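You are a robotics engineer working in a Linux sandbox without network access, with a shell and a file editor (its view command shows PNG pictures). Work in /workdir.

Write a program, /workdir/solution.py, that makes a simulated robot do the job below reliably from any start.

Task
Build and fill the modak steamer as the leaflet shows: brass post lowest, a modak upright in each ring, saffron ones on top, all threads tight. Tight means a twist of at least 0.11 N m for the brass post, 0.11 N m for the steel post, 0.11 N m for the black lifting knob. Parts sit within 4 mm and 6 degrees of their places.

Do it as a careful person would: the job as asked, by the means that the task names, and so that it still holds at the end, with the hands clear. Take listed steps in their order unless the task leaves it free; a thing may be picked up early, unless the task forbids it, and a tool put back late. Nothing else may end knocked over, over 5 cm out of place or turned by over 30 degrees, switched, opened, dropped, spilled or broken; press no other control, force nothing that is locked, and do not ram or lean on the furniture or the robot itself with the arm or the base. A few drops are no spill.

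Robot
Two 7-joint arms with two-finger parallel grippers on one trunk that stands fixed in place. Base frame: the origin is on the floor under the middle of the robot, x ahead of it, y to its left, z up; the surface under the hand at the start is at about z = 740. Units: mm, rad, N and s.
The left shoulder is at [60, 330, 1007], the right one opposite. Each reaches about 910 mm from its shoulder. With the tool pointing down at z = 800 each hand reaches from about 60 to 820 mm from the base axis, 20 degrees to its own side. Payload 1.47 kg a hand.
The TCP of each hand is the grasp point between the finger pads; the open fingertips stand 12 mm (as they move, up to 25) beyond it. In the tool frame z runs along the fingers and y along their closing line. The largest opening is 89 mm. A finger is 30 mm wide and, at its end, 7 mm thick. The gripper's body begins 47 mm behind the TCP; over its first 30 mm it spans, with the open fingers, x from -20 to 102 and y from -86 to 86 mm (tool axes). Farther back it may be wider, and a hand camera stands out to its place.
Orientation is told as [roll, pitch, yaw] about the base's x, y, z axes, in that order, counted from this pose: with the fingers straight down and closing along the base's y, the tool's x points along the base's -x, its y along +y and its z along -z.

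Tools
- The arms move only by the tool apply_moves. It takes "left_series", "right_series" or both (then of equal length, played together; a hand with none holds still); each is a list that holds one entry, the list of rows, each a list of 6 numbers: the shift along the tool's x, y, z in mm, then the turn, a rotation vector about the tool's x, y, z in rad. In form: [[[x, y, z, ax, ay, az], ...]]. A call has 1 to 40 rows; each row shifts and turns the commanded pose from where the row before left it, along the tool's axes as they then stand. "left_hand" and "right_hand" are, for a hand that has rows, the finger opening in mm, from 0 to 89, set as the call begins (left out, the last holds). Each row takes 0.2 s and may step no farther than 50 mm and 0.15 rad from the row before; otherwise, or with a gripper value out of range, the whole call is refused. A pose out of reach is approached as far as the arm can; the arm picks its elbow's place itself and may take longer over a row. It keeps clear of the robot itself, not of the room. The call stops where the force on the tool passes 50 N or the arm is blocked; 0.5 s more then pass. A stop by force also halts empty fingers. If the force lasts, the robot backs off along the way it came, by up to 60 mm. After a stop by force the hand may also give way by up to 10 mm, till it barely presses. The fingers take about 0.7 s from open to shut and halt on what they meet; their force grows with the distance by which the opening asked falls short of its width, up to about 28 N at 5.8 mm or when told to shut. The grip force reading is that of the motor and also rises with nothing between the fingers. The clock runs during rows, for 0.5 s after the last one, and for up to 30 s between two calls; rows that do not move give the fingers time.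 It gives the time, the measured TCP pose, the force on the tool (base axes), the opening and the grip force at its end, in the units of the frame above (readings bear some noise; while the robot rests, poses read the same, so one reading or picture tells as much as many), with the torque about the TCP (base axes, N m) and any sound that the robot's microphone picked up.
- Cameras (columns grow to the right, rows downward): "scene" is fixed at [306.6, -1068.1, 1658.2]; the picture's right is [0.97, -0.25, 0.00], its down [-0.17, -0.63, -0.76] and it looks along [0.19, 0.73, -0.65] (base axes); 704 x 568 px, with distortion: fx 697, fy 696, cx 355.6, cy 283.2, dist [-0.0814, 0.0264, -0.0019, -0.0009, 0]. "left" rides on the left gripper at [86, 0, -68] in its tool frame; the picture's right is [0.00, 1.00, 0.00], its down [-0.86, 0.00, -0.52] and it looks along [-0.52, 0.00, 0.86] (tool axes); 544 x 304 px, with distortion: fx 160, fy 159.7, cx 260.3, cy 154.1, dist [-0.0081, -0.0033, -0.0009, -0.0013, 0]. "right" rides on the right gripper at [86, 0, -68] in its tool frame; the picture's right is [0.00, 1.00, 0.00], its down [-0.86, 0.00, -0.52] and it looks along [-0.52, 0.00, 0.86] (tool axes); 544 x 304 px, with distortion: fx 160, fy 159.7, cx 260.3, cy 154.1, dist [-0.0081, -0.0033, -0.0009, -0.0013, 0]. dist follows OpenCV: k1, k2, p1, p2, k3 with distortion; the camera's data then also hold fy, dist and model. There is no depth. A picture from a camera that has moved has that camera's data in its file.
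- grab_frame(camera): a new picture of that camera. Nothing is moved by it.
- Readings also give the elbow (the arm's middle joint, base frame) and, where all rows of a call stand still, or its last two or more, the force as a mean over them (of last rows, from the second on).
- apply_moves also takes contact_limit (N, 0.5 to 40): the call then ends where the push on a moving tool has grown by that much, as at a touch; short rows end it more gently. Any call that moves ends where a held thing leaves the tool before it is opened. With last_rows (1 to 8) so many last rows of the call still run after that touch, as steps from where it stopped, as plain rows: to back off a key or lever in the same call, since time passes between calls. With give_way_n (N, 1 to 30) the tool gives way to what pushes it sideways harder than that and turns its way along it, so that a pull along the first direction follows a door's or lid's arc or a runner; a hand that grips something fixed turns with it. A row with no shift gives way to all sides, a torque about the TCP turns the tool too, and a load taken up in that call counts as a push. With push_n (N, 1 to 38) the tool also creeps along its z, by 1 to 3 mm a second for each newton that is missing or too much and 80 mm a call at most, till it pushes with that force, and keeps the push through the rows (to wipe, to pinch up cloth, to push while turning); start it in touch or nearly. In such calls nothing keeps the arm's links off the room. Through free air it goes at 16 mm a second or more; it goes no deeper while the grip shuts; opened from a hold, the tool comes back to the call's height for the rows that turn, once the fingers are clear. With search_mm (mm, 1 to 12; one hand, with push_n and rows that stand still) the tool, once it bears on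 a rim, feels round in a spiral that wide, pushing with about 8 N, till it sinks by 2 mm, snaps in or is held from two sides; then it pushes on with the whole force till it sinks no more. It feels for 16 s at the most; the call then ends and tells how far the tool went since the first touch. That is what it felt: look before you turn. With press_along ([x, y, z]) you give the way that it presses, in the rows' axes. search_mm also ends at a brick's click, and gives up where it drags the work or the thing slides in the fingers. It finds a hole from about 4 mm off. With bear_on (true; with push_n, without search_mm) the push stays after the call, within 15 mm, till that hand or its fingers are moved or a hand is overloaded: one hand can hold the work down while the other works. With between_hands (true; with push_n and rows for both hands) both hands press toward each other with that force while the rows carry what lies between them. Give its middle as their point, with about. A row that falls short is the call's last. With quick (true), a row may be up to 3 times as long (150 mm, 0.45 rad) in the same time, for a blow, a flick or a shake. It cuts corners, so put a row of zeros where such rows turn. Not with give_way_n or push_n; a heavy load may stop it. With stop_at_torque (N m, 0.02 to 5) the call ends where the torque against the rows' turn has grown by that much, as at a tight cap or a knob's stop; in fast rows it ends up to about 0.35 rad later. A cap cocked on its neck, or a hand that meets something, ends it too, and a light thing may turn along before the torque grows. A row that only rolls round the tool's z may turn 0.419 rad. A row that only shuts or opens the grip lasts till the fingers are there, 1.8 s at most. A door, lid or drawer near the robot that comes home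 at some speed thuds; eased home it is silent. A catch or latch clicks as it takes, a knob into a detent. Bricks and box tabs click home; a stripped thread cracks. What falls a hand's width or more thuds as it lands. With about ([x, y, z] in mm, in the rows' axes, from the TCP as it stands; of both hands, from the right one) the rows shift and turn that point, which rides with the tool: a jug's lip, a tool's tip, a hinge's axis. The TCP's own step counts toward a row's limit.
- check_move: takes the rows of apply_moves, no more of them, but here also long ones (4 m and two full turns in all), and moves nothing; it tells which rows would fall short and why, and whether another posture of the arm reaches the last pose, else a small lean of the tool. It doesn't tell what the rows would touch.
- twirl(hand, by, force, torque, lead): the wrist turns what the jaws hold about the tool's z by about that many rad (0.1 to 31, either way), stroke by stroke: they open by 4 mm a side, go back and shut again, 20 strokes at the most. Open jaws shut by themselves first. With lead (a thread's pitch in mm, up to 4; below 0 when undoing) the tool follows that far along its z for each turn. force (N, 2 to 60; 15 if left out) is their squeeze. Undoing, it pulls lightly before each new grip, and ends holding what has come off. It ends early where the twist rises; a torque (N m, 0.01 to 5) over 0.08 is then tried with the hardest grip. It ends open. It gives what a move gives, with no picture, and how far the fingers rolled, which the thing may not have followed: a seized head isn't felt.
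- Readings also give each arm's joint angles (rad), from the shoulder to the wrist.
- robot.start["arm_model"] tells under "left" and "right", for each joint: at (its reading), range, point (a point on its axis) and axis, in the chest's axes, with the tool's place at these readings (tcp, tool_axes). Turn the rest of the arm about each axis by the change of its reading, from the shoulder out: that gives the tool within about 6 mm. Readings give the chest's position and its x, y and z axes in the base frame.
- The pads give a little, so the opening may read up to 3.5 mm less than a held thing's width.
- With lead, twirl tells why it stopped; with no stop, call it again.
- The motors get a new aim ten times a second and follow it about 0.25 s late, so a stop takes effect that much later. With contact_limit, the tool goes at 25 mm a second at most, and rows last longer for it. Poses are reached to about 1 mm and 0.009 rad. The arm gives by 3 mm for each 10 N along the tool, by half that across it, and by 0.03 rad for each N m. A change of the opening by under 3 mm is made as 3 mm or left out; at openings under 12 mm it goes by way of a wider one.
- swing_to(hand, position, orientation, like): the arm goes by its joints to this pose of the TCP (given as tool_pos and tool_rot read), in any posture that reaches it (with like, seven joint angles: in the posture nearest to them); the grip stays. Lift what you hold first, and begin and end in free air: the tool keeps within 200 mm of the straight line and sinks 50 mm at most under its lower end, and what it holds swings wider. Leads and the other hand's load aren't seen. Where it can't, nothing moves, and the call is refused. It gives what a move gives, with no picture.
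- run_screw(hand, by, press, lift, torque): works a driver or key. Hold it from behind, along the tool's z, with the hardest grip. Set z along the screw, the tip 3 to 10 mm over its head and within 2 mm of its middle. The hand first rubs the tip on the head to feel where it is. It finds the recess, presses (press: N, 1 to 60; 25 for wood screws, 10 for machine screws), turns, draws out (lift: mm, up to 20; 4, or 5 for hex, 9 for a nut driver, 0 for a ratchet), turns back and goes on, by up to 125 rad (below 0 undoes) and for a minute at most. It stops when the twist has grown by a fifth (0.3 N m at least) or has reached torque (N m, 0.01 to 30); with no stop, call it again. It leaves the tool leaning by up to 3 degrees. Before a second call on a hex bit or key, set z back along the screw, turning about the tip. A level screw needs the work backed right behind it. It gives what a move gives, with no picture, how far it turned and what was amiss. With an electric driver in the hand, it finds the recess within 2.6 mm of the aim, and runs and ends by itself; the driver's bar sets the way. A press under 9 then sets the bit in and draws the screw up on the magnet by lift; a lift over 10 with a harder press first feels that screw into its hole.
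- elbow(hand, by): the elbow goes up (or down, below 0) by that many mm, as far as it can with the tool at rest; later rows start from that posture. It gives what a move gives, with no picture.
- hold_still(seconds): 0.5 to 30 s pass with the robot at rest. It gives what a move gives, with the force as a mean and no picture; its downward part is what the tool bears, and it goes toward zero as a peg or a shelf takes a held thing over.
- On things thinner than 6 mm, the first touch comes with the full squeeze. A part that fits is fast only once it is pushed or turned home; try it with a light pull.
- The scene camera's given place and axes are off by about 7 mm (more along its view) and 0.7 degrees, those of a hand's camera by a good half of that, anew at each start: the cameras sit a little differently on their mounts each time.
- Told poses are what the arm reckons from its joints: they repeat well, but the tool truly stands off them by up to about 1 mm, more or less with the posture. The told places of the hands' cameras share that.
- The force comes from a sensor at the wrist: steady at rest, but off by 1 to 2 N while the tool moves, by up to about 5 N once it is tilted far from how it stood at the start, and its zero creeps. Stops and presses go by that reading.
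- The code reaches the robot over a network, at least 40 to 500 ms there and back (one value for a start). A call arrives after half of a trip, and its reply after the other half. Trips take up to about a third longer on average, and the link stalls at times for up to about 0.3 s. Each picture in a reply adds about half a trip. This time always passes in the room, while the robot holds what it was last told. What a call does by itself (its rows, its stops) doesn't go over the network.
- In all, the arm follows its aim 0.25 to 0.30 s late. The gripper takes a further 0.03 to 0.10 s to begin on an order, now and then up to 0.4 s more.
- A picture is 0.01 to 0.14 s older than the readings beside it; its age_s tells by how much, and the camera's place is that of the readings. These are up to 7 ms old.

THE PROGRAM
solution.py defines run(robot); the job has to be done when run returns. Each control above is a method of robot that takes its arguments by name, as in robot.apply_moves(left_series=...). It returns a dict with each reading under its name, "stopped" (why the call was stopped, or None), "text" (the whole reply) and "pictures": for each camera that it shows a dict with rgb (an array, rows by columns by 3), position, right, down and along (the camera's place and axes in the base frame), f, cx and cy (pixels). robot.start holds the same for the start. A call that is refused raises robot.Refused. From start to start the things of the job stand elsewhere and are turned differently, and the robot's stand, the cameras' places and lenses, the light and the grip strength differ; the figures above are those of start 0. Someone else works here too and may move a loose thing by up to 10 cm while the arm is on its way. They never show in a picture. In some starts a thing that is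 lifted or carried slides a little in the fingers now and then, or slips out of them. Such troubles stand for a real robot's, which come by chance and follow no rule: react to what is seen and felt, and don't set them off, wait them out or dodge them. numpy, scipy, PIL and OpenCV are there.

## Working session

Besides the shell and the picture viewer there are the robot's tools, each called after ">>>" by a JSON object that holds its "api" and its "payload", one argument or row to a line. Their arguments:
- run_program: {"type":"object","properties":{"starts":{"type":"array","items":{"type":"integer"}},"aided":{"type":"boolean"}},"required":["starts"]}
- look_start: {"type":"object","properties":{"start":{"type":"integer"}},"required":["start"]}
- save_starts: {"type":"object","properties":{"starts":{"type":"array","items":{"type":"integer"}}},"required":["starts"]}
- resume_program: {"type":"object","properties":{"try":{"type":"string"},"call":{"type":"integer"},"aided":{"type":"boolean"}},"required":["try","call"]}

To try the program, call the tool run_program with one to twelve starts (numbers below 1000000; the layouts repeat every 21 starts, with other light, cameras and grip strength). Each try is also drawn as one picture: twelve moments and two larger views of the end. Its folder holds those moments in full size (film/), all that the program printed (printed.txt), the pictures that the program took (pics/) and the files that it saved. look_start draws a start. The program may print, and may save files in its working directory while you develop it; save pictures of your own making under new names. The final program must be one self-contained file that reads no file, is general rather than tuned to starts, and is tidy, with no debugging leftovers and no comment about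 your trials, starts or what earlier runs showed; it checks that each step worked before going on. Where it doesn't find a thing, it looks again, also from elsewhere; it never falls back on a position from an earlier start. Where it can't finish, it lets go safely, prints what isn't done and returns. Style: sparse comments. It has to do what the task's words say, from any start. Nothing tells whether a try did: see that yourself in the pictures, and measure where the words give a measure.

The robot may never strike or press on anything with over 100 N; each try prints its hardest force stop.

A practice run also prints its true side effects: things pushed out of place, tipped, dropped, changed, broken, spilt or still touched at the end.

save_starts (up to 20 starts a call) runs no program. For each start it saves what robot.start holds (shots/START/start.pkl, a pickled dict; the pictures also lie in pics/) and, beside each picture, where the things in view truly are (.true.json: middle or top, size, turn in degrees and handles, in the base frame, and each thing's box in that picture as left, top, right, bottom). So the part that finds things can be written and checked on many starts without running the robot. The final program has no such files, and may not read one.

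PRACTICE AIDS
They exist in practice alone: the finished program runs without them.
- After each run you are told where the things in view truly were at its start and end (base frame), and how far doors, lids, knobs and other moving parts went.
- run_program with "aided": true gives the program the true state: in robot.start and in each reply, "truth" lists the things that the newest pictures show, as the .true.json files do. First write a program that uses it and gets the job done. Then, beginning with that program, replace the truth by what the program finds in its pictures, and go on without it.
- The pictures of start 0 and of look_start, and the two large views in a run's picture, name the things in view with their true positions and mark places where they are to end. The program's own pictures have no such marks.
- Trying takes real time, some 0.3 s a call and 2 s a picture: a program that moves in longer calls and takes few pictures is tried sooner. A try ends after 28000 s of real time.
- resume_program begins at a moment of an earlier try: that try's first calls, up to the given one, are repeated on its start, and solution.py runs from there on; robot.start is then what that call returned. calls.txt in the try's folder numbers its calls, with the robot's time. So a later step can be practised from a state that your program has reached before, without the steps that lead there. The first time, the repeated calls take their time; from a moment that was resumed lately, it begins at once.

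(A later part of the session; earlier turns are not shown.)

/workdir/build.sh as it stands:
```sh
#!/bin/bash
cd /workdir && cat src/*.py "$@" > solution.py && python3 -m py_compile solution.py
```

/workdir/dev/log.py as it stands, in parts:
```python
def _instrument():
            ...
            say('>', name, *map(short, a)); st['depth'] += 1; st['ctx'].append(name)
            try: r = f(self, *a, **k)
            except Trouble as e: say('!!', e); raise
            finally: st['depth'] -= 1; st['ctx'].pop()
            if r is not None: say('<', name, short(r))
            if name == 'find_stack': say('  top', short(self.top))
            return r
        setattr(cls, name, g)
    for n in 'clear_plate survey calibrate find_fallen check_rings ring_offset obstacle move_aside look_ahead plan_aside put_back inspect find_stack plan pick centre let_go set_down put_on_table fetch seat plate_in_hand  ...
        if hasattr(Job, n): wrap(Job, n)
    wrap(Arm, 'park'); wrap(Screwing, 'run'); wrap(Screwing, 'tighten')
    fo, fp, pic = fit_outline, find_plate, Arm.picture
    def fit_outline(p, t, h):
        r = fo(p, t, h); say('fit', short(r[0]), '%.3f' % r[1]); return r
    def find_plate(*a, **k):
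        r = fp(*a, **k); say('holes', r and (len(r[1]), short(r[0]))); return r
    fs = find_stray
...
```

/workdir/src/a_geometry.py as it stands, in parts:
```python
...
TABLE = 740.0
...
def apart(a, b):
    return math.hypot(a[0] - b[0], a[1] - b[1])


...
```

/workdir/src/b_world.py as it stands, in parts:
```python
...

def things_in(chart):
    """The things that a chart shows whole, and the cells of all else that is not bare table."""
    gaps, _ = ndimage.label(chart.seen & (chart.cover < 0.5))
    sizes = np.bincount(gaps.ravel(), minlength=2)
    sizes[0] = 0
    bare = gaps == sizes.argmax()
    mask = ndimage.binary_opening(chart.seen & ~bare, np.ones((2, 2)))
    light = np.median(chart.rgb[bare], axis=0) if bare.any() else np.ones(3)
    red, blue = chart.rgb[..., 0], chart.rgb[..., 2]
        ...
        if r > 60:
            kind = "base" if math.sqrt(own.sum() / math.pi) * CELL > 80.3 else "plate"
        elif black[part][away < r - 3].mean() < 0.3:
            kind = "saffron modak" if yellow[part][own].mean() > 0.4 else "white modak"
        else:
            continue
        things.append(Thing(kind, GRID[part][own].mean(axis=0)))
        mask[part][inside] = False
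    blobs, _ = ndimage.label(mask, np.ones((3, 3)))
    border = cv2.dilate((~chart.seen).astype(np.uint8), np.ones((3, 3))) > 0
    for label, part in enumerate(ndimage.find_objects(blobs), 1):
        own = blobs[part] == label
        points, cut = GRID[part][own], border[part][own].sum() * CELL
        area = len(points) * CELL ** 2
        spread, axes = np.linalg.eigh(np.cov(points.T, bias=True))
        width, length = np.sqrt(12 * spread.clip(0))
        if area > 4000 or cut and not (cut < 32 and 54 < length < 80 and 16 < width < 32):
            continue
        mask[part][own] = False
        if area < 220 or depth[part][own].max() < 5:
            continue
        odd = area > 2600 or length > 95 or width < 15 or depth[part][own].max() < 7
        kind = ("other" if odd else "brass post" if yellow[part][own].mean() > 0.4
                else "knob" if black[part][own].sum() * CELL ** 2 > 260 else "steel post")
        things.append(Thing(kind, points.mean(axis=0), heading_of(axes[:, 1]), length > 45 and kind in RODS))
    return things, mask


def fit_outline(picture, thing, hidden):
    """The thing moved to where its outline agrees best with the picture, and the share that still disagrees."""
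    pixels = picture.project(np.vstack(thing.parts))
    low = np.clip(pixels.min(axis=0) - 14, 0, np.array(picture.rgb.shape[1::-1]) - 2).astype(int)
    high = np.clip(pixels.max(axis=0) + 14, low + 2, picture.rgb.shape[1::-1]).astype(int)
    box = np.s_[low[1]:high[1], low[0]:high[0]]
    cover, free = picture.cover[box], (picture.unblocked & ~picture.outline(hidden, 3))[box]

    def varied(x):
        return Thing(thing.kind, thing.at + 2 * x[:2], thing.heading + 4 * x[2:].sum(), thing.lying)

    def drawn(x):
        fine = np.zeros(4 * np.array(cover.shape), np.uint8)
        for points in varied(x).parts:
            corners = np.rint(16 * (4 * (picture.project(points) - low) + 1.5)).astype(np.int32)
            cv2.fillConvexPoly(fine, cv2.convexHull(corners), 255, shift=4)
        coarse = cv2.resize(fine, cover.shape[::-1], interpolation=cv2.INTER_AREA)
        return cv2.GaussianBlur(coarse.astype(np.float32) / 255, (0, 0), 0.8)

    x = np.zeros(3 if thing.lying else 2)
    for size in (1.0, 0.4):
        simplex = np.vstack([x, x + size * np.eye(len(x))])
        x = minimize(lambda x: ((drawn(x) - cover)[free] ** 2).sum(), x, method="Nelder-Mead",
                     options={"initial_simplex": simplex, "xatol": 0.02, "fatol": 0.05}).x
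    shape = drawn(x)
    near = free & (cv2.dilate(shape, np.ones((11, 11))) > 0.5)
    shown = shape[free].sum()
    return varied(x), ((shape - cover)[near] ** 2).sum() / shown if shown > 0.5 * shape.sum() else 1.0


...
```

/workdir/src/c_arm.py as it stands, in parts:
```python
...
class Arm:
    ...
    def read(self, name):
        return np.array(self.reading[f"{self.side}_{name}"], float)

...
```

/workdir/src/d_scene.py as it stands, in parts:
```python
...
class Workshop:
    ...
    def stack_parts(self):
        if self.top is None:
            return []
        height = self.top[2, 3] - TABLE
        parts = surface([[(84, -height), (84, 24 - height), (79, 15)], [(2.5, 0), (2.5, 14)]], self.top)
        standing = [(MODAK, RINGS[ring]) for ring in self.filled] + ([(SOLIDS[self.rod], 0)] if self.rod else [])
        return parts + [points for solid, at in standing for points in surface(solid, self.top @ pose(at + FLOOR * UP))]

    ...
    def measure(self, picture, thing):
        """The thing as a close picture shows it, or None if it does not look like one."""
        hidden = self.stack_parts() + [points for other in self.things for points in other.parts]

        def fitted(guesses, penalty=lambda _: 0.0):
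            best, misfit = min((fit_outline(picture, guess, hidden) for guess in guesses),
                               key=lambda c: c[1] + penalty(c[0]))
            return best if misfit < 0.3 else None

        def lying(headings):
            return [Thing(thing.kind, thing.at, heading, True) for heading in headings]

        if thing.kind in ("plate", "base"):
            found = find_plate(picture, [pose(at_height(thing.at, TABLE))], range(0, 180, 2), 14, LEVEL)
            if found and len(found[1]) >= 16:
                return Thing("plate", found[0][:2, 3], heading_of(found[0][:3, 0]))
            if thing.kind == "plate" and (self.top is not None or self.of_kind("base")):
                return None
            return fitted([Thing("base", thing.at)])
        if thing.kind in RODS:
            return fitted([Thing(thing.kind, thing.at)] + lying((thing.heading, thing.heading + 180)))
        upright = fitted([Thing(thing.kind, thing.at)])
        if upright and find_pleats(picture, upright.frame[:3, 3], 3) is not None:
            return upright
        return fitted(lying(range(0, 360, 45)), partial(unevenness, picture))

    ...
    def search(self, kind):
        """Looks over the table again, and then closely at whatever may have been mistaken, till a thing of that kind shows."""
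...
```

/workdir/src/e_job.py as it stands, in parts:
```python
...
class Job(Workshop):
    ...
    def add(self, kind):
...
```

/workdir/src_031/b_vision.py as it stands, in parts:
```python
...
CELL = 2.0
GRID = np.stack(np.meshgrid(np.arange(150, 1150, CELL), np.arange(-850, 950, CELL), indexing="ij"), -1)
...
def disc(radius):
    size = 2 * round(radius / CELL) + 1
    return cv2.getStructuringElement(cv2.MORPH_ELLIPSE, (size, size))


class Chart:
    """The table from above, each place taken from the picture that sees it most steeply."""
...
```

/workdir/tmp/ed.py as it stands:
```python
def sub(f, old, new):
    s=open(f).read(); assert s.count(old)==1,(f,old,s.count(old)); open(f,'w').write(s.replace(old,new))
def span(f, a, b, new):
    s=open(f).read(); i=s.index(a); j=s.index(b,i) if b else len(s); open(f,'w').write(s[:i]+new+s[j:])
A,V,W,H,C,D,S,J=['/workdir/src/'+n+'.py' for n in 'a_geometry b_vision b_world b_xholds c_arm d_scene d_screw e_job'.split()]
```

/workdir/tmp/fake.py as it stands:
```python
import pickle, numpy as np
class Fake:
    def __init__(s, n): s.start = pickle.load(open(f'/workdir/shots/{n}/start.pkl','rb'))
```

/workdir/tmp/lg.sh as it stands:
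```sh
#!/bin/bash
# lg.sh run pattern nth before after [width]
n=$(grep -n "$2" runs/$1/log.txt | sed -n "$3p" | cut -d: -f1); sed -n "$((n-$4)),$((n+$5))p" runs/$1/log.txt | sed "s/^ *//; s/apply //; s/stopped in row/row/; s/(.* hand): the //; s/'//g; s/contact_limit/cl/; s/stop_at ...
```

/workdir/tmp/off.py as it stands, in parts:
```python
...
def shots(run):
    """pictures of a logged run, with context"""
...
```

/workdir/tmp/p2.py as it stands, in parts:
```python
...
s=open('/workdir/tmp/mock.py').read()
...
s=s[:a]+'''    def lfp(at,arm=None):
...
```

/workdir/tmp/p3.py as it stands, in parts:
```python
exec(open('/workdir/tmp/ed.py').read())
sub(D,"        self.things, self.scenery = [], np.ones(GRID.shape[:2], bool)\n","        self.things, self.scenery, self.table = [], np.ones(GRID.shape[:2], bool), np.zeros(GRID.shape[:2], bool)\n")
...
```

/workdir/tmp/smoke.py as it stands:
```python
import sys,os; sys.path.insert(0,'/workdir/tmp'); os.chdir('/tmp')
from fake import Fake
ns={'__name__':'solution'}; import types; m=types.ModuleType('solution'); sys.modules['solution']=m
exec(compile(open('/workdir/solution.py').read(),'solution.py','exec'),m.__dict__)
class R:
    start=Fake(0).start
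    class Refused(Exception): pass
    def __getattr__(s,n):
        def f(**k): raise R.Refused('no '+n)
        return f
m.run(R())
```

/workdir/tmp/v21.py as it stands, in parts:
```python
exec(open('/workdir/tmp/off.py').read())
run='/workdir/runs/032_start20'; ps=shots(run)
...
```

View /workdir/tmp/o.png

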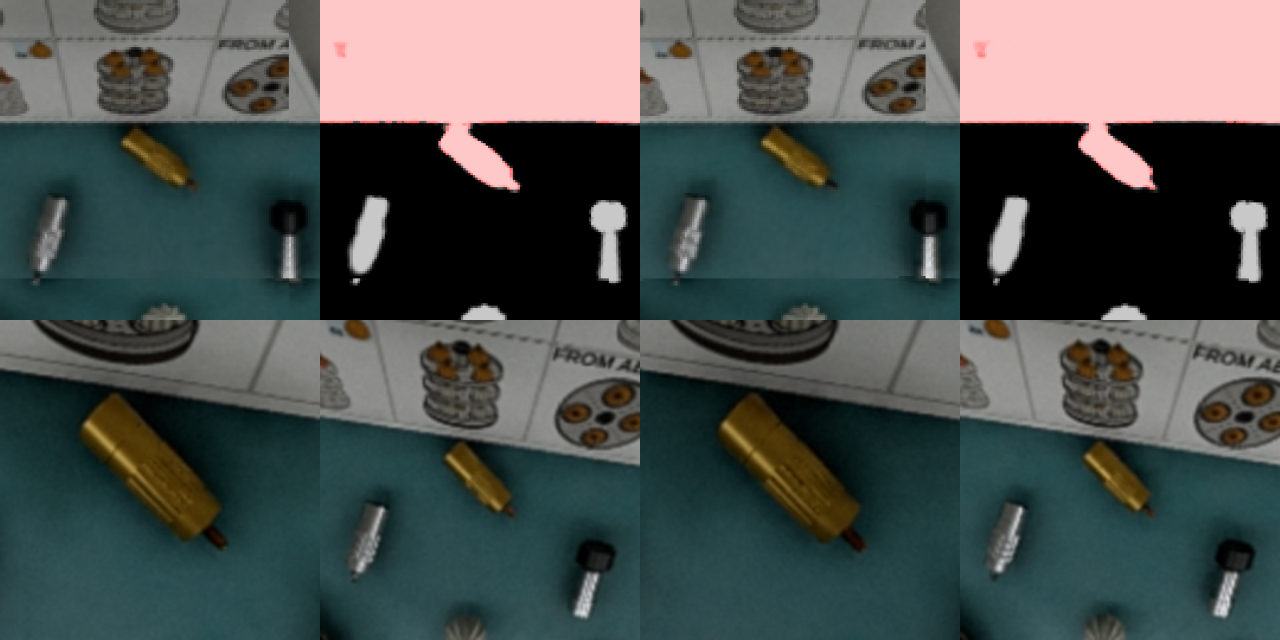

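```bash
cd /workdir && cat > tmp/p4.py <<'E'
exec(open('/workdir/tmp/ed.py').read())
span(W,"    blobs, _ = ndimage.label(mask, np.ones((3, 3)))","        mask[part][own] = False\n        if area < 220",'''    bulk = cv2.dilate(cv2.morphologyEx(mask.astype(np.uint8), cv2.MORPH_OPEN, disc(26)), disc(2))
    blobs, _ = ndimage.label(mask & (bulk == 0), np.ones((3, 3)))
    border, beside = (cv2.dilate(cells.astype(np.uint8), np.ones((3, 3))) > 0 for cells in (~chart.seen, bulk))
    for label, part in enumerate(ndimage.find_objects(blobs), 1):
        own = blobs[part] == label
        points, cut = GRID[part][own], border[part][own].sum() * CELL
        area = len(points) * CELL ** 2
        spread, axes = np.linalg.eigh(np.cov(points.T, bias=True))
        width, length = np.sqrt(12 * spread.clip(0))
        if area > 4000 or (cut or beside[part][own].any()) and not (cut < 32 and 54 < length < 80 and 16 < width < 32):
            continue
''')
sub(D,'''        hidden = self.stack_parts() + [points for other in self.things for points in other.parts]
''','''        patches, count = ndimage.label(self.scenery & (np.linalg.norm(GRID - thing.at, axis=2) < 75))
        hidden = [np.insert(GRID[patches == n + 1], 2, TABLE + 12, axis=1) for n in range(count)]
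        hidden += self.stack_parts() + [points for other in self.things for points in other.parts]
''')
E
python3 tmp/p4.py && ./build.sh dev/log.py && cat > tmp/v22.py <<'E'
exec(open('/workdir/tmp/off.py').read())
new=things_in; src=open('/workdir/src_031/b_world.py').read(); a=src.index('def things_in'); b=src.index('def fit_outline'); ns=dict(globals()); exec(src[a:b],ns); old=ns['things_in']
n=0
for run in sys.argv[1:]:
    ps=shots(run); groups=[];last=None
    for k,p in enumerate(ps):
        key=(tuple(p.info['ctx']),p.info['side'])
        if key!=last or p.info['ctx'][-1:]!=['survey']: groups.append([])
        groups[-1].append((k,p)); last=key
    seen=set()
    for g in groups:
        k,p=g[0]
        if p.info['ctx'][-1:] not in (['survey'],['inspect'],['put_on_table']): continue
        j=Workshop.__new__(Workshop); j.top=p.info['top']; j.rod,j.filled,_=p.info['above']
        ch=Chart([q for _,q in g],j.stack_parts()); A,B=old(ch)[0],new(ch)[0]; n+=1
        for tag,X,Y in(('+',B,A),('-',A,B)):
            for t in X:
                key=(tag,t.kind,*(t.at/25).round())
                if not any(apart(t.at,u.at)<3 and t.kind==u.kind for u in Y) and key not in seen:
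                    seen.add(key); print(run.split('/')[-1],k+1,p.info['ctx'][-1],tag,t.kind,t.at.round(),t.lying)
print(n)
E
export OMP_NUM_THREADS=1; (timeout 560 python3 tmp/v22.py runs/032_start{20,19,15} runs/031_start1{0,2} > tmp/m1.txt 2>&1 & timeout 560 python3 tmp/v22.py runs/030_start{3,5,8,9} runs/031_start1{1,4} runs/032_start18 > tmp/m2.txt 2>&1; wait); cat tmp/m1.txt tmp/m2.txt | cut -c1-120
```

```text
032_start20 118 survey + brass post [ 836. -219.] True
032_start20 222 survey + steel post [ 834. -173.] True
237
248
```

```bash
cd /workdir && ./build.sh dev/log.py && python3 tmp/smoke.py 2>&1 | tail -2 && cp -r src src_033
```

```text
not done: plate, brass post, wmodak, wmodak, wmodak, wmodak, plate, st
calls 21 pics 0 t 0
```

>>> {"api": "run_program", "payload": {
  "starts": [41,40,39,38,37,36,35,34,33,32]
}}

```text
start 41: the program ran to its end; ended at 1668 s after 769 calls; force stops 0; side effects: none; picture: runs/033_start41/film.png
truly, at the start (base frame, mm): steamer base middle [620.0, -50.0, 763.0], turned -90.0 degrees; steamer plate middle [486.0, 165.0, 747.0], turned -118.0 degrees; white modak middle [488.0, -86.0, 761.0], turned 151.0 degrees; white modak middle [458.0, -238.0, 761.0], turned -32.0 degrees; white modak middle [727.0, -506.0, 761.0], turned 6.0 degrees; white modak middle [699.0, -226.0, 761.0], turned -60.0 degrees; steamer plate middle [634.0, 403.0, 747.0], turned 174.0 degrees; white modak middle [553.0, -176.0, 761.0], turned -13.0 degrees; white modak middle [679.0, -362.0, 761.0], turned 102.0 degrees; white modak middle [393.0, -467.0, 761.0], turned -71.0 degrees; white modak middle [758.0, 5.0, 761.0], turned 89.0 degrees; steamer plate middle [814.0, 183.0, 747.0], turned -19.0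 degrees; saffron modak middle [545.0, -535.0, 761.0], turned -74.0 degrees; saffron modak middle [572.0, -312.0, 761.0], turned 155.0 degrees; saffron modak middle [511.0, -412.0, 761.0], turned 39.0 degrees; saffron modak middle [497.0, -309.0, 761.0], turned -118.0 degrees
truly, at the end (base frame, mm): steamer base middle [628.0, -49.0, 763.0], turned -110.0 degrees; steamer plate middle [627.0, -49.0, 779.0], turned -110.0 degrees; white modak middle [581.0, -32.0, 796.0], turned -65.0 degrees; white modak middle [584.0, -33.0, 857.0], turned -1.0 degrees; white modak middle [611.0, -99.0, 857.0], turned -1.0 degrees; steamer plate middle [627.0, -50.0, 840.0], turned 159.0 degrees; white modak middle [611.0, -98.0, 796.0], turned 40.0 degrees; white modak middle [675.0, -67.0, 796.0], turned -69.0 degrees; white modak middle [674.0, -68.0, 857.0], turned 84.0 degrees; steamer plate middle [627.0, -49.0, 901.0], turned -115.0 degrees; saffron modak middle [583.0, -27.0, 918.0], turned -76.0 degrees; saffron modak middle [608.0, -96.0, 918.0], turned -142.0 degrees; saffron modak middle [651.0, -6.0, 918.0], turned 114.0 degrees; saffron modak middle [673.0, -70.0, 918.0], turned -145.0 degrees; steel post middle [628.0, -49.0, 872.0], turned 107.0 degrees; black lifting knob middle [628.0, -49.0, 929.0], turned 113.0 degrees
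the steamer is built and filled
calls 769 pics 133 t 1668.0

start 40: the program ran to its end; ended at 1726 s after 681 calls; force stops 0; side effects: none; picture: runs/033_start40/film.png
truly, at the start (base frame, mm): steamer base middle [602.0, 44.0, 763.0], turned -88.0 degrees; steamer plate middle [451.0, 255.0, 747.0], turned 14.0 degrees; white modak middle [825.0, -215.0, 761.0], turned 110.0 degrees; white modak middle [767.0, -300.0, 761.0], turned 142.0 degrees; white modak middle [542.0, -123.0, 761.0], turned 85.0 degrees; white modak middle [682.0, -394.0, 761.0], turned 12.0 degrees; steamer plate middle [656.0, 531.0, 747.0], turned 151.0 degrees; white modak middle [747.0, -59.0, 761.0], turned 24.0 degrees; white modak middle [583.0, -220.0, 761.0], turned -105.0 degrees; white modak middle [682.0, -211.0, 761.0], turned 169.0 degrees; white modak middle [597.0, -350.0, 761.0], turned 179.0 degrees; steamer plate middle [774.0, 264.0, 747.0], turned -83.0 degrees; saffron modak middle [468.0, -117.0, 761.0], turned -86.0 degrees; saffron modak middle [504.0, -383.0, 761.0], turned -172.0 degrees; saffron modak middle [475.0, -245.0, 761.0], turned -2.0 degrees; saffron modak middle [750.0, -158.0, 761.0], turned 168.0 degrees
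truly, at the end (base frame, mm): steamer base middle [605.0, 48.0, 763.0], turned -91.0 degrees; steamer plate middle [605.0, 48.0, 779.0], turned -3.0 degrees; white modak middle [554.0, 53.0, 857.0], turned 98.0 degrees; white modak middle [601.0, 0.0, 857.0], turned -137.0 degrees; white modak middle [655.0, 46.0, 796.0], turned 126.0 degrees; white modak middle [555.0, 52.0, 796.0], turned 14.0 degrees; steamer plate middle [606.0, 48.0, 840.0], turned 85.0 degrees; white modak middle [656.0, 44.0, 857.0], turned -3.0 degrees; white modak middle [610.0, 98.0, 857.0], turned -117.0 degrees; white modak middle [603.0, 0.0, 796.0], turned -93.0 degrees; steamer plate middle [605.0, 48.0, 901.0], turned 175.0 degrees; saffron modak middle [599.0, -2.0, 918.0], turned -28.0 degrees; saffron modak middle [609.0, 99.0, 918.0], turned -80.0 degrees; saffron modak middle [656.0, 44.0, 918.0], turned 46.0 degrees; saffron modak middle [554.0, 52.0, 918.0], turned 149.0 degrees; brass post middle [605.0, 48.0, 811.0], turned 34.0 degrees
the steamer is built and filled
calls 681 pics 128 t 1726.2

start 39: the program ran to its end; ended at 1793 s after 792 calls; force stops 0; side effects: modak broken; picture: runs/033_start39/film.png
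truly, at the start (base frame, mm): steamer base middle [614.0, 25.0, 763.0], turned -83.0 degrees; steamer plate middle [541.0, 252.0, 747.0], turned -114.0 degrees; white modak middle [678.0, -294.0, 761.0], turned -108.0 degrees; white modak middle [537.0, -290.0, 761.0], turned 8.0 degrees; white modak middle [607.0, -321.0, 761.0], turned -162.0 degrees; white modak middle [805.0, -184.0, 761.0], turned 1.0 degrees; steamer plate middle [635.0, 551.0, 747.0], turned 60.0 degrees; white modak middle [384.0, -85.0, 761.0], turned 21.0 degrees; white modak middle [872.0, -348.0, 761.0], turned -179.0 degrees; white modak middle [764.0, -301.0, 761.0], turned 91.0 degrees; white modak middle [773.0, -54.0, 761.0], turned -80.0 degrees; steamer plate middle [798.0, 303.0, 747.0], turned -71.0 degrees; saffron modak middle [478.0, -37.0, 761.0], turned 11.0 degrees; saffron modak middle [472.0, -191.0, 761.0], turned -64.0 degrees; saffron modak middle [611.0, -163.0, 761.0], turned -12.0 degrees; saffron modak middle [693.0, -205.0, 761.0], turned 104.0 degrees
truly, at the end (base frame, mm): steamer base middle [610.0, 25.0, 763.0], turned -85.0 degrees; steamer plate middle [610.0, 24.0, 779.0], turned 178.0 degrees; white modak middle [560.0, 25.0, 796.0], turned -112.0 degrees; white modak middle [607.0, -24.0, 796.0], turned 92.0 degrees; white modak middle [604.0, 75.0, 857.0], turned 85.0 degrees; steamer plate middle [610.0, 25.0, 840.0], turned 5.0 degrees; white modak middle [660.0, 23.0, 796.0], turned -17.0 degrees; white modak middle [560.0, 20.0, 857.0], turned -172.0 degrees; white modak middle [613.0, -24.0, 857.0], turned -175.0 degrees; white modak middle [661.0, 29.0, 857.0], turned -95.0 degrees; steamer plate middle [610.0, 25.0, 901.0], turned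 -175.0 degrees; saffron modak middle [613.0, -26.0, 918.0], turned 40.0 degrees; saffron modak middle [660.0, 27.0, 918.0], turned -9.0 degrees; saffron modak middle [605.0, 75.0, 918.0], turned 56.0 degrees; saffron modak middle [561.0, 19.0, 918.0], turned 98.0 degrees; brass post middle [610.0, 25.0, 811.0], turned 114.0 degrees
smodak: a modak does not stand in the middle of its ring
smodak: missed the smodak
the steamer is built and filled
calls 792 pics 149 t 1793.2

start 38: the program ran to its end; ended at 1562 s after 668 calls; force stops 0; side effects: modak broken; picture: runs/033_start38/film.png
truly, at the start (base frame, mm): steamer base middle [680.0, 34.0, 763.0], turned -87.0 degrees; steamer plate middle [458.0, 168.0, 747.0], turned -141.0 degrees; white modak middle [646.0, -187.0, 761.0], turned 158.0 degrees; white modak middle [819.0, -116.0, 761.0], turned 91.0 degrees; white modak middle [518.0, -163.0, 761.0], turned -172.0 degrees; white modak middle [729.0, -99.0, 761.0], turned -12.0 degrees; steamer plate middle [581.0, 401.0, 747.0], turned -117.0 degrees; white modak middle [444.0, -34.0, 761.0], turned -87.0 degrees; white modak middle [571.0, -241.0, 761.0], turned 19.0 degrees; white modak middle [427.0, -144.0, 761.0], turned -15.0 degrees; white modak middle [388.0, -216.0, 761.0], turned -127.0 degrees; steamer plate middle [816.0, 297.0, 747.0], turned -90.0 degrees; saffron modak middle [548.0, -54.0, 761.0], turned -142.0 degrees; saffron modak middle [592.0, -313.0, 761.0], turned -30.0 degrees; saffron modak middle [783.0, -267.0, 761.0], turned 88.0 degrees; saffron modak middle [692.0, -440.0, 761.0], turned -107.0 degrees
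truly, at the end (base frame, mm): steamer base middle [681.0, 32.0, 763.0], turned -91.0 degrees; steamer plate middle [681.0, 32.0, 779.0], turned -94.0 degrees; white modak middle [766.0, -51.0, 755.0], turned 7.0 degrees; white modak middle [677.0, -17.0, 857.0], turned 148.0 degrees; white modak middle [732.0, 25.0, 857.0], turned -133.0 degrees; white modak middle [679.0, -17.0, 796.0], turned 66.0 degrees; steamer plate middle [682.0, 32.0, 840.0], turned -98.0 degrees; white modak middle [631.0, 37.0, 796.0], turned -129.0 degrees; white modak middle [689.0, 81.0, 857.0], turned -30.0 degrees; white modak middle [686.0, 81.0, 796.0], turned -56.0 degrees; white modak middle [733.0, 27.0, 796.0], turned -75.0 degrees; steamer plate middle [816.0, 297.0, 747.0], turned -90.0 degrees; saffron modak middle [548.0, -54.0, 761.0], turned -142.0 degrees; saffron modak middle [592.0, -313.0, 761.0], turned -30.0 degrees; saffron modak middle [783.0, -267.0, 761.0], turned 88.0 degrees; saffron modak middle [692.0, -440.0, 761.0], turned -107.0 degrees
wmodak: a modak does not stand in the middle of its ring
steel post: SLIP
steel post: SLIP
wmodak: SLIP
wmodak: cannot get at the wmodak
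wmodak: cannot get at the wmodak
wmodak: cannot get at the wmodak
wmodak: cannot get at the wmodak
wmodak: cannot get at the wmodak
wmodak: cannot get at the wmodak
wmodak: cannot get at the wmodak
wmodak: cannot get at the wmodak
wmodak: cannot get at the wmodak
wmodak: cannot get at the wmodak
wmodak: cannot get at the wmodak
not done: wmodak, plate, knob, smodak, smodak, smodak, smodak
calls 668 pics 159 t 1562.2

start 37: the program ran to its end; ended at 1178 s after 734 calls; force stops 0; side effects: none; picture: runs/033_start37/film.png
truly, at the start (base frame, mm): steamer base middle [588.0, 80.0, 763.0], turned 110.0 degrees; steamer plate middle [505.0, 311.0, 747.0], turned -53.0 degrees; white modak middle [372.0, -47.0, 761.0], turned 108.0 degrees; white modak middle [749.0, 142.0, 761.0], turned -93.0 degrees; white modak middle [573.0, -189.0, 761.0], turned -155.0 degrees; white modak middle [750.0, 23.0, 761.0], turned -134.0 degrees; steamer plate middle [639.0, 578.0, 747.0], turned -15.0 degrees; white modak middle [800.0, -57.0, 761.0], turned -78.0 degrees; white modak middle [718.0, -330.0, 761.0], turned 157.0 degrees; white modak middle [484.0, -99.0, 761.0], turned 13.0 degrees; white modak middle [736.0, -152.0, 761.0], turned -118.0 degrees; steamer plate middle [745.0, 359.0, 747.0], turned -15.0 degrees; saffron modak middle [390.0, 111.0, 761.0], turned 48.0 degrees; saffron modak middle [460.0, -207.0, 761.0], turned -153.0 degrees; saffron modak middle [352.0, -203.0, 761.0], turned -42.0 degrees; saffron modak middle [650.0, -161.0, 761.0], turned -162.0 degrees
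truly, at the end (base frame, mm): steamer base middle [501.0, 37.0, 763.0], turned 111.0 degrees; steamer plate middle [386.0, 51.0, 764.0], turned 83.0 degrees; white modak middle [372.0, -47.0, 761.0], turned 108.0 degrees; white modak middle [749.0, 142.0, 761.0], turned -93.0 degrees; white modak middle [573.0, -189.0, 761.0], turned -155.0 degrees; white modak middle [750.0, 23.0, 761.0], turned -134.0 degrees; steamer plate middle [639.0, 578.0, 747.0], turned -15.0 degrees; white modak middle [800.0, -57.0, 761.0], turned -78.0 degrees; white modak middle [718.0, -330.0, 761.0], turned 157.0 degrees; white modak middle [484.0, -99.0, 761.0], turned 13.0 degrees; white modak middle [736.0, -152.0, 761.0], turned -118.0 degrees; steamer plate middle [745.0, 359.0, 747.0], turned -15.0 degrees; saffron modak middle [331.0, 130.0, 761.0], turned 25.0 degrees; saffron modak middle [460.0, -207.0, 761.0], turned -153.0 degrees; saffron modak middle [352.0, -203.0, 761.0], turned -42.0 degrees; saffron modak middle [650.0, -161.0, 761.0], turned -162.0 degrees
plate: the plate did not go over the stud
plate: the plate did not go over the stud
plate: the plate rests on the stud
plate: the plate did not go over the stud
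plate: the plate did not go over the stud
plate: the plate did not go over the stud
plate: the plate rests on the stud
plate: SLIP
plate: SLIP
plate: the plate rests on the stud
not done: plate, brass post, wmodak, wmodak, wmodak, wmodak, plate, st
calls 734 pics 134 t 1178.3

start 36: the program ran to its end; ended at 1751 s after 749 calls; force stops 0; side effects: none; picture: runs/033_start36/film.png
truly, at the start (base frame, mm): steamer base middle [620.0, 150.0, 763.0], turned -90.0 degrees; steamer plate middle [504.0, 368.0, 747.0], turned -76.0 degrees; white modak middle [657.0, -179.0, 761.0], turned -6.0 degrees; white modak middle [404.0, 136.0, 761.0], turned -137.0 degrees; white modak middle [469.0, 45.0, 761.0], turned 57.0 degrees; white modak middle [472.0, -280.0, 761.0], turned 153.0 degrees; steamer plate middle [539.0, 640.0, 747.0], turned -57.0 degrees; white modak middle [454.0, -35.0, 761.0], turned 75.0 degrees; white modak middle [774.0, -208.0, 761.0], turned 153.0 degrees; white modak middle [630.0, 27.0, 761.0], turned 79.0 degrees; white modak middle [697.0, -42.0, 761.0], turned -37.0 degrees; steamer plate middle [795.0, 396.0, 747.0], turned -88.0 degrees; saffron modak middle [548.0, -51.0, 761.0], turned 104.0 degrees; saffron modak middle [496.0, -129.0, 761.0], turned -58.0 degrees; saffron modak middle [557.0, 26.0, 761.0], turned 81.0 degrees; saffron modak middle [563.0, -250.0, 761.0], turned 84.0 degrees
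truly, at the end (base frame, mm): steamer base middle [619.0, 147.0, 763.0], turned -99.0 degrees; steamer plate middle [618.0, 148.0, 779.0], turned -98.0 degrees; white modak middle [621.0, 196.0, 857.0], turned -57.0 degrees; white modak middle [668.0, 141.0, 796.0], turned -115.0 degrees; white modak middle [571.0, 155.0, 796.0], turned 83.0 degrees; white modak middle [626.0, 197.0, 796.0], turned 121.0 degrees; steamer plate middle [618.0, 147.0, 840.0], turned 179.0 degrees; white modak middle [670.0, 145.0, 857.0], turned 117.0 degrees; white modak middle [571.0, 151.0, 857.0], turned 140.0 degrees; white modak middle [611.0, 97.0, 796.0], turned 49.0 degrees; white modak middle [618.0, 98.0, 857.0], turned 32.0 degrees; steamer plate middle [618.0, 148.0, 901.0], turned 172.0 degrees; saffron modak middle [569.0, 154.0, 918.0], turned 133.0 degrees; saffron modak middle [670.0, 141.0, 918.0], turned -20.0 degrees; saffron modak middle [611.0, 98.0, 918.0], turned 57.0 degrees; saffron modak middle [626.0, 198.0, 918.0], turned 45.0 degrees
wmodak: found no clear way
the steamer is built and filled
calls 749 pics 143 t 1750.6

start 35: the program ran to its end; ended at 1734 s after 774 calls; force stops 0; side effects: none; picture: runs/033_start35/film.png
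truly, at the start (base frame, mm): steamer base middle [620.0, 150.0, 763.0], turned -90.0 degrees; steamer plate middle [538.0, 335.0, 747.0], turned -96.0 degrees; white modak middle [662.0, -153.0, 761.0], turned 9.0 degrees; white modak middle [792.0, 105.0, 761.0], turned 161.0 degrees; white modak middle [489.0, 168.0, 761.0], turned 13.0 degrees; white modak middle [538.0, -6.0, 761.0], turned -111.0 degrees; steamer plate middle [608.0, 540.0, 747.0], turned -72.0 degrees; white modak middle [820.0, -3.0, 761.0], turned 89.0 degrees; white modak middle [716.0, -245.0, 761.0], turned 26.0 degrees; white modak middle [404.0, 117.0, 761.0], turned -129.0 degrees; white modak middle [496.0, -143.0, 761.0], turned 50.0 degrees; steamer plate middle [782.0, 400.0, 747.0], turned -56.0 degrees; saffron modak middle [466.0, -53.0, 761.0], turned 39.0 degrees; saffron modak middle [732.0, -129.0, 761.0], turned -101.0 degrees; saffron modak middle [647.0, -241.0, 761.0], turned 173.0 degrees; saffron modak middle [337.0, -112.0, 761.0], turned -146.0 degrees
truly, at the end (base frame, mm): steamer base middle [625.0, 143.0, 763.0], turned -143.0 degrees; steamer plate middle [624.0, 143.0, 779.0], turned 127.0 degrees; white modak middle [666.0, 169.0, 857.0], turned -99.0 degrees; white modak middle [652.0, 100.0, 857.0], turned 91.0 degrees; white modak middle [654.0, 103.0, 796.0], turned -29.0 degrees; white modak middle [585.0, 113.0, 796.0], turned 143.0 degrees; steamer plate middle [625.0, 143.0, 840.0], turned 124.0 degrees; white modak middle [597.0, 182.0, 857.0], turned 10.0 degrees; white modak middle [582.0, 113.0, 857.0], turned 41.0 degrees; white modak middle [665.0, 173.0, 796.0], turned 119.0 degrees; white modak middle [593.0, 183.0, 796.0], turned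 44.0 degrees; steamer plate middle [624.0, 143.0, 901.0], turned 122.0 degrees; saffron modak middle [665.0, 168.0, 918.0], turned 114.0 degrees; saffron modak middle [582.0, 115.0, 918.0], turned -85.0 degrees; saffron modak middle [598.0, 184.0, 918.0], turned 161.0 degrees; saffron modak middle [652.0, 100.0, 918.0], turned -146.0 degrees
the steamer is built and filled
calls 774 pics 133 t 1734.4

start 34: the program ran to its end; ended at 1814 s after 694 calls; force stops 0; side effects: none; picture: runs/033_start34/film.png
truly, at the start (base frame, mm): steamer base middle [590.0, 137.0, 763.0], turned -2.0 degrees; steamer plate middle [481.0, 381.0, 747.0], turned 136.0 degrees; white modak middle [731.0, -94.0, 761.0], turned 29.0 degrees; white modak middle [501.0, 6.0, 761.0], turned 108.0 degrees; white modak middle [361.0, 8.0, 761.0], turned -96.0 degrees; white modak middle [455.0, -202.0, 761.0], turned -46.0 degrees; steamer plate middle [537.0, 616.0, 747.0], turned 94.0 degrees; white modak middle [762.0, 230.0, 761.0], turned 79.0 degrees; white modak middle [399.0, -284.0, 761.0], turned 148.0 degrees; white modak middle [572.0, -163.0, 761.0], turned 7.0 degrees; white modak middle [780.0, -219.0, 761.0], turned -31.0 degrees; steamer plate middle [748.0, 399.0, 747.0], turned 107.0 degrees; saffron modak middle [434.0, 212.0, 761.0], turned 135.0 degrees; saffron modak middle [568.0, -24.0, 761.0], turned -169.0 degrees; saffron modak middle [812.0, 91.0, 761.0], turned -145.0 degrees; saffron modak middle [743.0, -8.0, 761.0], turned 91.0 degrees
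truly, at the end (base frame, mm): steamer base middle [592.0, 134.0, 763.0], turned -14.0 degrees; steamer plate middle [592.0, 134.0, 779.0], turned 78.0 degrees; white modak middle [578.0, 85.0, 857.0], turned 83.0 degrees; white modak middle [582.0, 85.0, 796.0], turned 52.0 degrees; white modak middle [543.0, 143.0, 796.0], turned -61.0 degrees; steamer plate middle [592.0, 134.0, 840.0], turned -18.0 degrees; white modak middle [607.0, 181.0, 857.0], turned -21.0 degrees; white modak middle [640.0, 124.0, 796.0], turned -163.0 degrees; white modak middle [639.0, 118.0, 857.0], turned 33.0 degrees; white modak middle [547.0, 149.0, 857.0], turned -59.0 degrees; steamer plate middle [592.0, 134.0, 901.0], turned -24.0 degrees; saffron modak middle [638.0, 114.0, 918.0], turned 99.0 degrees; saffron modak middle [612.0, 179.0, 918.0], turned -48.0 degrees; saffron modak middle [547.0, 153.0, 918.0], turned -72.0 degrees; saffron modak middle [572.0, 86.0, 918.0], turned 164.0 degrees; steel post middle [592.0, 134.0, 872.0], turned -79.0 degrees
the steamer is built and filled
calls 694 pics 129 t 1813.8

start 33: the program ran to its end; ended at 2215 s after 923 calls; force stops 0; side effects: none; picture: runs/033_start33/film.png
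truly, at the start (base frame, mm): steamer base middle [612.0, 37.0, 763.0], turned -91.0 degrees; steamer plate middle [482.0, 251.0, 747.0], turned -67.0 degrees; white modak middle [451.0, -75.0, 761.0], turned -143.0 degrees; white modak middle [464.0, 88.0, 761.0], turned -32.0 degrees; white modak middle [419.0, -159.0, 761.0], turned -30.0 degrees; white modak middle [800.0, -187.0, 761.0], turned -166.0 degrees; steamer plate middle [694.0, 536.0, 747.0], turned 59.0 degrees; white modak middle [685.0, -148.0, 761.0], turned 130.0 degrees; white modak middle [578.0, -263.0, 761.0], turned 60.0 degrees; white modak middle [339.0, -251.0, 761.0], turned -164.0 degrees; white modak middle [590.0, -383.0, 761.0], turned -71.0 degrees; steamer plate middle [706.0, 281.0, 747.0], turned -63.0 degrees; saffron modak middle [508.0, -289.0, 761.0], turned -170.0 degrees; saffron modak middle [662.0, -265.0, 761.0], turned 52.0 degrees; saffron modak middle [756.0, -412.0, 761.0], turned -33.0 degrees; saffron modak middle [614.0, -157.0, 761.0], turned 179.0 degrees
truly, at the end (base frame, mm): steamer base middle [610.0, 39.0, 763.0], turned -100.0 degrees; steamer plate middle [610.0, 39.0, 779.0], turned -99.0 degrees; white modak middle [602.0, -10.0, 796.0], turned 163.0 degrees; white modak middle [563.0, 46.0, 796.0], turned 13.0 degrees; white modak middle [561.0, 48.0, 857.0], turned 177.0 degrees; steamer plate middle [611.0, 39.0, 901.0], turned -102.0 degrees; white modak middle [603.0, -10.0, 857.0], turned -167.0 degrees; white modak middle [661.0, 31.0, 857.0], turned 41.0 degrees; white modak middle [662.0, 29.0, 796.0], turned -109.0 degrees; steamer plate middle [611.0, 38.0, 840.0], turned -100.0 degrees; saffron modak middle [660.0, 30.0, 918.0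], turned 173.0 degrees; saffron modak middle [601.0, -7.0, 918.0], turned 123.0 degrees; saffron modak middle [561.0, 51.0, 918.0], turned -51.0 degrees; saffron modak middle [622.0, 90.0, 918.0], turned -119.0 degrees; steel post middle [610.0, 39.0, 872.0], turned 128.0 degrees; black lifting knob middle [610.0, 39.0, 929.0], turned -10.0 degrees
wmodak: a modak does not stand in the middle of its ring
smodak: SLIP
smodak: SLIP
the steamer is built and filled
calls 923 pics 179 t 2215.1

start 32: the program ran to its end; ended at 3192 s after 1539 calls; force stops 0; side effects: none; picture: runs/033_start32/film.png
truly, at the start (base frame, mm): steamer base middle [617.0, 126.0, 763.0], turned -90.0 degrees; steamer plate middle [463.0, 383.0, 747.0], turned 130.0 degrees; white modak middle [340.0, -27.0, 761.0], turned -35.0 degrees; white modak middle [403.0, 118.0, 761.0], turned -13.0 degrees; white modak middle [706.0, -171.0, 761.0], turned -178.0 degrees; white modak middle [424.0, -196.0, 761.0], turned 3.0 degrees; steamer plate middle [471.0, 624.0, 747.0], turned -170.0 degrees; white modak middle [576.0, -29.0, 761.0], turned 140.0 degrees; white modak middle [809.0, 133.0, 761.0], turned -123.0 degrees; white modak middle [493.0, 67.0, 761.0], turned -73.0 degrees; white modak middle [584.0, -119.0, 761.0], turned -12.0 degrees; steamer plate middle [699.0, 352.0, 747.0], turned 180.0 degrees; saffron modak middle [643.0, -161.0, 761.0], turned -1.0 degrees; saffron modak middle [649.0, -305.0, 761.0], turned 135.0 degrees; saffron modak middle [799.0, -9.0, 761.0], turned 47.0 degrees; saffron modak middle [667.0, -77.0, 761.0], turned -94.0 degrees
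truly, at the end (base frame, mm): steamer base middle [615.0, 125.0, 763.0], turned -94.0 degrees; steamer plate middle [615.0, 124.0, 779.0], turned 86.0 degrees; white modak middle [569.0, 129.0, 796.0], turned 13.0 degrees; white modak middle [612.0, 176.0, 857.0], turned -82.0 degrees; white modak middle [665.0, 121.0, 796.0], turned 50.0 degrees; steamer plate middle [615.0, 125.0, 840.0], turned 92.0 degrees; white modak middle [664.0, 126.0, 857.0], turned -163.0 degrees; white modak middle [565.0, 123.0, 857.0], turned -105.0 degrees; white modak middle [611.0, 73.0, 796.0], turned -146.0 degrees; white modak middle [615.0, 74.0, 857.0], turned -36.0 degrees; steamer plate middle [615.0, 125.0, 901.0], turned 86.0 degrees; saffron modak middle [611.0, 76.0, 918.0], turned 71.0 degrees; saffron modak middle [616.0, 175.0, 918.0], turned -180.0 degrees; saffron modak middle [566.0, 127.0, 918.0], turned 135.0 degrees; saffron modak middle [665.0, 121.0, 918.0], turned -19.0 degrees; brass post middle [615.0, 125.0, 811.0], turned -171.0 degrees
wmodak: the wmodak slipped out
plate: SLIP
plate: the plate did not come to sit over the stud
moving the plate clear of the stack: the plate slipped out
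wmodak: SLIP
wmodak: the wmodak slipped out
wmodak: could not get a good hold of the wmodak
wmodak: could not get a good hold of the wmodak
wmodak: the wmodak slipped out
wmodak: a modak does not stand in the middle of its ring
knob: SLIP
the steamer is built and filled
calls 1539 pics 329 t 3192.2
```

```bash
cd /workdir && cat > tmp/gf.py <<'E'
import re,sys,glob
for f in sorted(glob.glob('/workdir/runs/%s*/log.txt'%sys.argv[1])):
    kind=None;seq=[];out=[]
    def flush():
        if seq and max(s[2] for s in seq)>float(sys.argv[2]): out.append('   %s: '%kind+' '.join('%s>%s/%.1f'%s for s in seq[:9]))
    for l in open(f):
        m=re.search(r'> pick \w+ hold\((.*)\)',l)
        if m: flush(); seq=[]; kind=m.group(1); asked=None
        if kind and 'modak' in kind:
            m=re.search(r"(#\d+) .*? w (\S+) (\S+) t\d+",l)
            if m:
                a=re.search(r"_hand': ([0-9.]+)",l); asked=a.group(1) if a else ''
                if float(m.group(3))>0.6 and (len(seq)<2 or a or float(m.group(3))>6.3): seq.append(((m.group(1) if not seq else '')+' '+asked,m.group(2),float(m.group(3))))
    flush(); print(f.split('/')[-2]); print(*out,sep='\n') if out else 0
E
python3 tmp/gf.py 033 5.8
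```

```text
033_start32
   white modak@582.3,-54.1 h-51 lying w38: #786 37.1>42.4/12.1  >42.4/12.1  43.1>43.5/7.1  38.1>42.4/11.2  >42.4/10.6  44.1>44.5/1.4  39.1>42.8/9.5  >42.8/10.3  40.1>43.1/7.3
   white modak@581.9,-54.2 h50 lying w38: #815 37.1>42.4/12.4  >42.4/12.1  43.1>43.1/11.0  38.1>42.4/10.0  >42.4/9.4  44.1>44.5/0.8  39.1>42.8/8.1  >42.8/8.3  40.0>42.8/7.4
   white modak@581.6,-56.0 h297 lying w38: #844 37.1>41.6/10.3  >41.6/10.5  38.1>41.6/9.0  >41.6/8.6  39.06>41.6/6.6  >41.6/6.6  39.6>42.0/5.5
   white modak@581.7,-57.3 h303 lying w38: #870 37.1>42.0/11.5  >42.0/12.3  43.1>43.5/0.9  38.1>42.0/9.8  >42.0/9.7  39.1>42.0/7.9  >42.0/8.0  39.93>42.4/5.3
   white modak@581.3,-57.3 h301 lying w38: #897 37.1>42.0/10.2  >42.0/10.4  43.1>43.5/1.2  38.1>42.0/9.5  >42.0/9.3  39.1>42.0/7.4  >42.0/8.1  39.95>42.4/4.5
   white modak@578.9,-59.2 h299 lying w38: #923 37.1>41.6/9.4  >41.6/9.0  43.1>43.1/1.1  38.1>41.6/8.6  >41.6/8.2  38.98>41.6/7.2  >41.6/7.0  39.6>42.0/5.0
   white modak@577.3,-61.3 h-56 lying w38: #949 37.1>41.6/10.9  >41.6/10.9  43.1>43.5/1.1  38.1>41.6/10.1  >41.6/9.8  39.1>42.0/7.9  >42.0/7.0  39.73>42.4/5.4
   white modak@576.6,-61.3 h301 lying w38: #975 37.1>41.6/10.1  >41.6/10.1  43.1>43.1/0.9  38.1>41.6/8.3  >41.6/8.6  39.06>42.0/6.4  >42.0/6.5  39.58>42.0/5.1
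   white modak@572.5,-61.4 h65 lying w38: #1026 37.1>42.8/12.2  >42.8/12.8  43.1>44.1/3.2  38.1>42.8/10.5  >42.8/10.7  44.1>44.8/1.2  39.1>42.8/9.9  >42.8/10.3  40.1>43.1/7.4
   white modak@569.8,-61.7 h73 lying w38: #1059 37.1>42.0/11.4  >42.0/11.2  43.1>44.1/0.8  38.1>42.0/9.6  >42.0/9.9  39.1>42.4/6.6  >42.4/6.8  39.68>42.4/6.4  >42.4/6.5
033_start33
033_start34
033_start35
033_start36
033_start37
033_start38
033_start39
033_start40
033_start41
```

```bash
cd /workdir && tmp/lg.sh 033_start39 'missed the saffron' 1 58 1 105 | grep -v "^> plan\|^< plan\|inspect\|^< find_st\|^top\|> ring_off"
```

```text
#644 r 7 [613.6, -27.3, 976.0] F [0.7, 0.4, -0.4] w 38.4 3.4 t1508 
#645 r 8 {cl: 3} [613.3, -27.1, 939.1] F [0.9, 0.0, -0.2] w 38.4 3.0 t1511 
#646 r 16 {cl: 1.5} [612.8, -26.6, 927.8] F [0.9, 0.3, 0.3] w 38.4 3.2 t1514 STOP row 14 force on the too
> let_go right T[612.82 -27.62 976.14][ 0. 8. -85.]
#647 r 4 {h: 45.5} [612.7, -26.6, 927.8] F [0.7, 0.4, 0.1] w 45.0 0.1 t1516 
#648 r 4 [613.0, -27.0, 976.9] F [0.6, 0.5, -0.2] w 45.0 0.0 t1518 
> check_rings right 2.8
> find_stack right
#649 r 4 {h: 89.0} [613.1, -27.2, 976.5] F [0.7, 0.3, 0.0] w 88.7 0.2 t1520 
#650 r 5 [594.5, -42.5, 970.3] F [0.7, 0.2, -0.2] w 88.7 0.0 t1522 
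#651 pic 117
holes (24, T[608.78 24.12 895.2 ][0. 0. 5.])
< ring_offset [-1.75 -1.75]
#652 r 4 [593.8, -92.4, 971.8] F [0.7, 0.2, -0.1] w 88.7 0.0 t1524 
#653 pic 118
< ring_offset [-3. 2.]
< check_rings False
!! a modak does not stand in the middle of its ring
> recover
#654 r 5 [593.6, -91.5, 1022.3] F [0.9, 0.2, -0.1] w 88.7 0.0 t1526 
> add_modak saffron modak
> fetch saffron modak .
> pick right hold(saffron modak@610.1,-23.7 h0 w38)
#655 r 4 {h: 48.0} [593.8, -91.8, 1022.1] F [0.7, 0.4, -0.2] w 48.0 0.1 t1528 
#656 r 5 [610.3, -23.9, 973.6] F [0.6, 0.2, 0.2] w 48.0 0.2 t1530 
#657 pic 119
#658 r 33 {cl: 3} [610.7, -23.6, 924.4] F [0.6, 0.3, 0.3] w 48.0 0.1 t1538 
#659 r 4 {h: 37.1} [610.7, -23.6, 924.7] F [0.5, 0.3, 0.2] w 39.1 0.0 t1540 STOP row 4 held thing left th
#660 r 2 [610.7, -23.6, 924.7] F [0.3, 0.3, 0.2] w 36.9 1.4 t1541 
#661 r 4 {h: 43.1} [610.7, -23.6, 924.7] F [0.7, 0.3, 0.2] w 42.8 0.0 t1543 
#662 r 4 {h: 36.56} [610.7, -23.6, 924.7] F [0.7, 0.5, 0.1] w 37.2 0.6 t1545 
#663 r 2 [610.7, -23.6, 924.7] F [0.5, 0.4, 0.1] w 37.2 0.1 t1546 
#664 r 4 {h: 42.56} [610.7, -23.6, 924.7] F [0.6, 0.3, 0.3] w 41.9 0.1 t1548 
#665 r 4 {h: 35.66} [610.7, -23.6, 924.9] F [0.5, 0.3, 0.3] w 38.1 0.1 t1549 STOP row 4 held thing left t
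#666 r 2 [610.7, -23.5, 924.9] F [0.7, 0.4, 0.3] w 35.6 2.0 t1551 
#667 r 4 {h: 41.66} [610.7, -23.6, 924.9] F [0.7, 0.2, 0.2] w 41.5 0.0 t1552 
#668 r 4 {h: 35.24} [610.7, -23.6, 924.9] F [0.6, 0.2, 0.2] w 36.0 1.2 t1554 
#669 r 2 [610.7, -23.6, 924.9] F [0.5, 0.3, 0.4] w 36.0 0.8 t1555 
#670 r 4 {h: 41.24} [610.7, -23.6, 924.9] F [0.4, 0.3, 0.2] w 40.9 0.0 t1557 
#671 r 4 {h: 34.58} [610.6, -23.7, 924.8] F [0.3, 0.4, 0.1] w 35.6 1.4 t1559 STOP row 4 held thing left t
#672 r 2 [610.6, -23.7, 924.8] F [0.6, 0.4, -0.1] w 35.6 2.1 t1560 
#673 r 4 {h: 40.58} [610.6, -23.7, 924.8] F [0.6, 0.4, 0.3] w 40.3 0.0 t1561 
#674 r 4 {h: 34.18} [610.6, -23.6, 924.9] F [0.4, 0.4, 0.3] w 35.3 2.0 t1563 STOP row 4 held thing left t
#675 r 2 [610.6, -23.6, 924.9] F [0.6, 0.3, 0.3] w 34.7 2.3 t1564 
#676 r 4 {h: 40.18} [610.6, -23.6, 924.9] F [0.5, 0.5, 0.4] w 39.7 0.1 t1566 
#677 r 4 {h: 48.0} [610.6, -23.6, 924.9] F [0.6, 0.3, 0.2] w 47.7 0.0 t1568 
!! missed the saffron modak
!! missed the saffron modak
```

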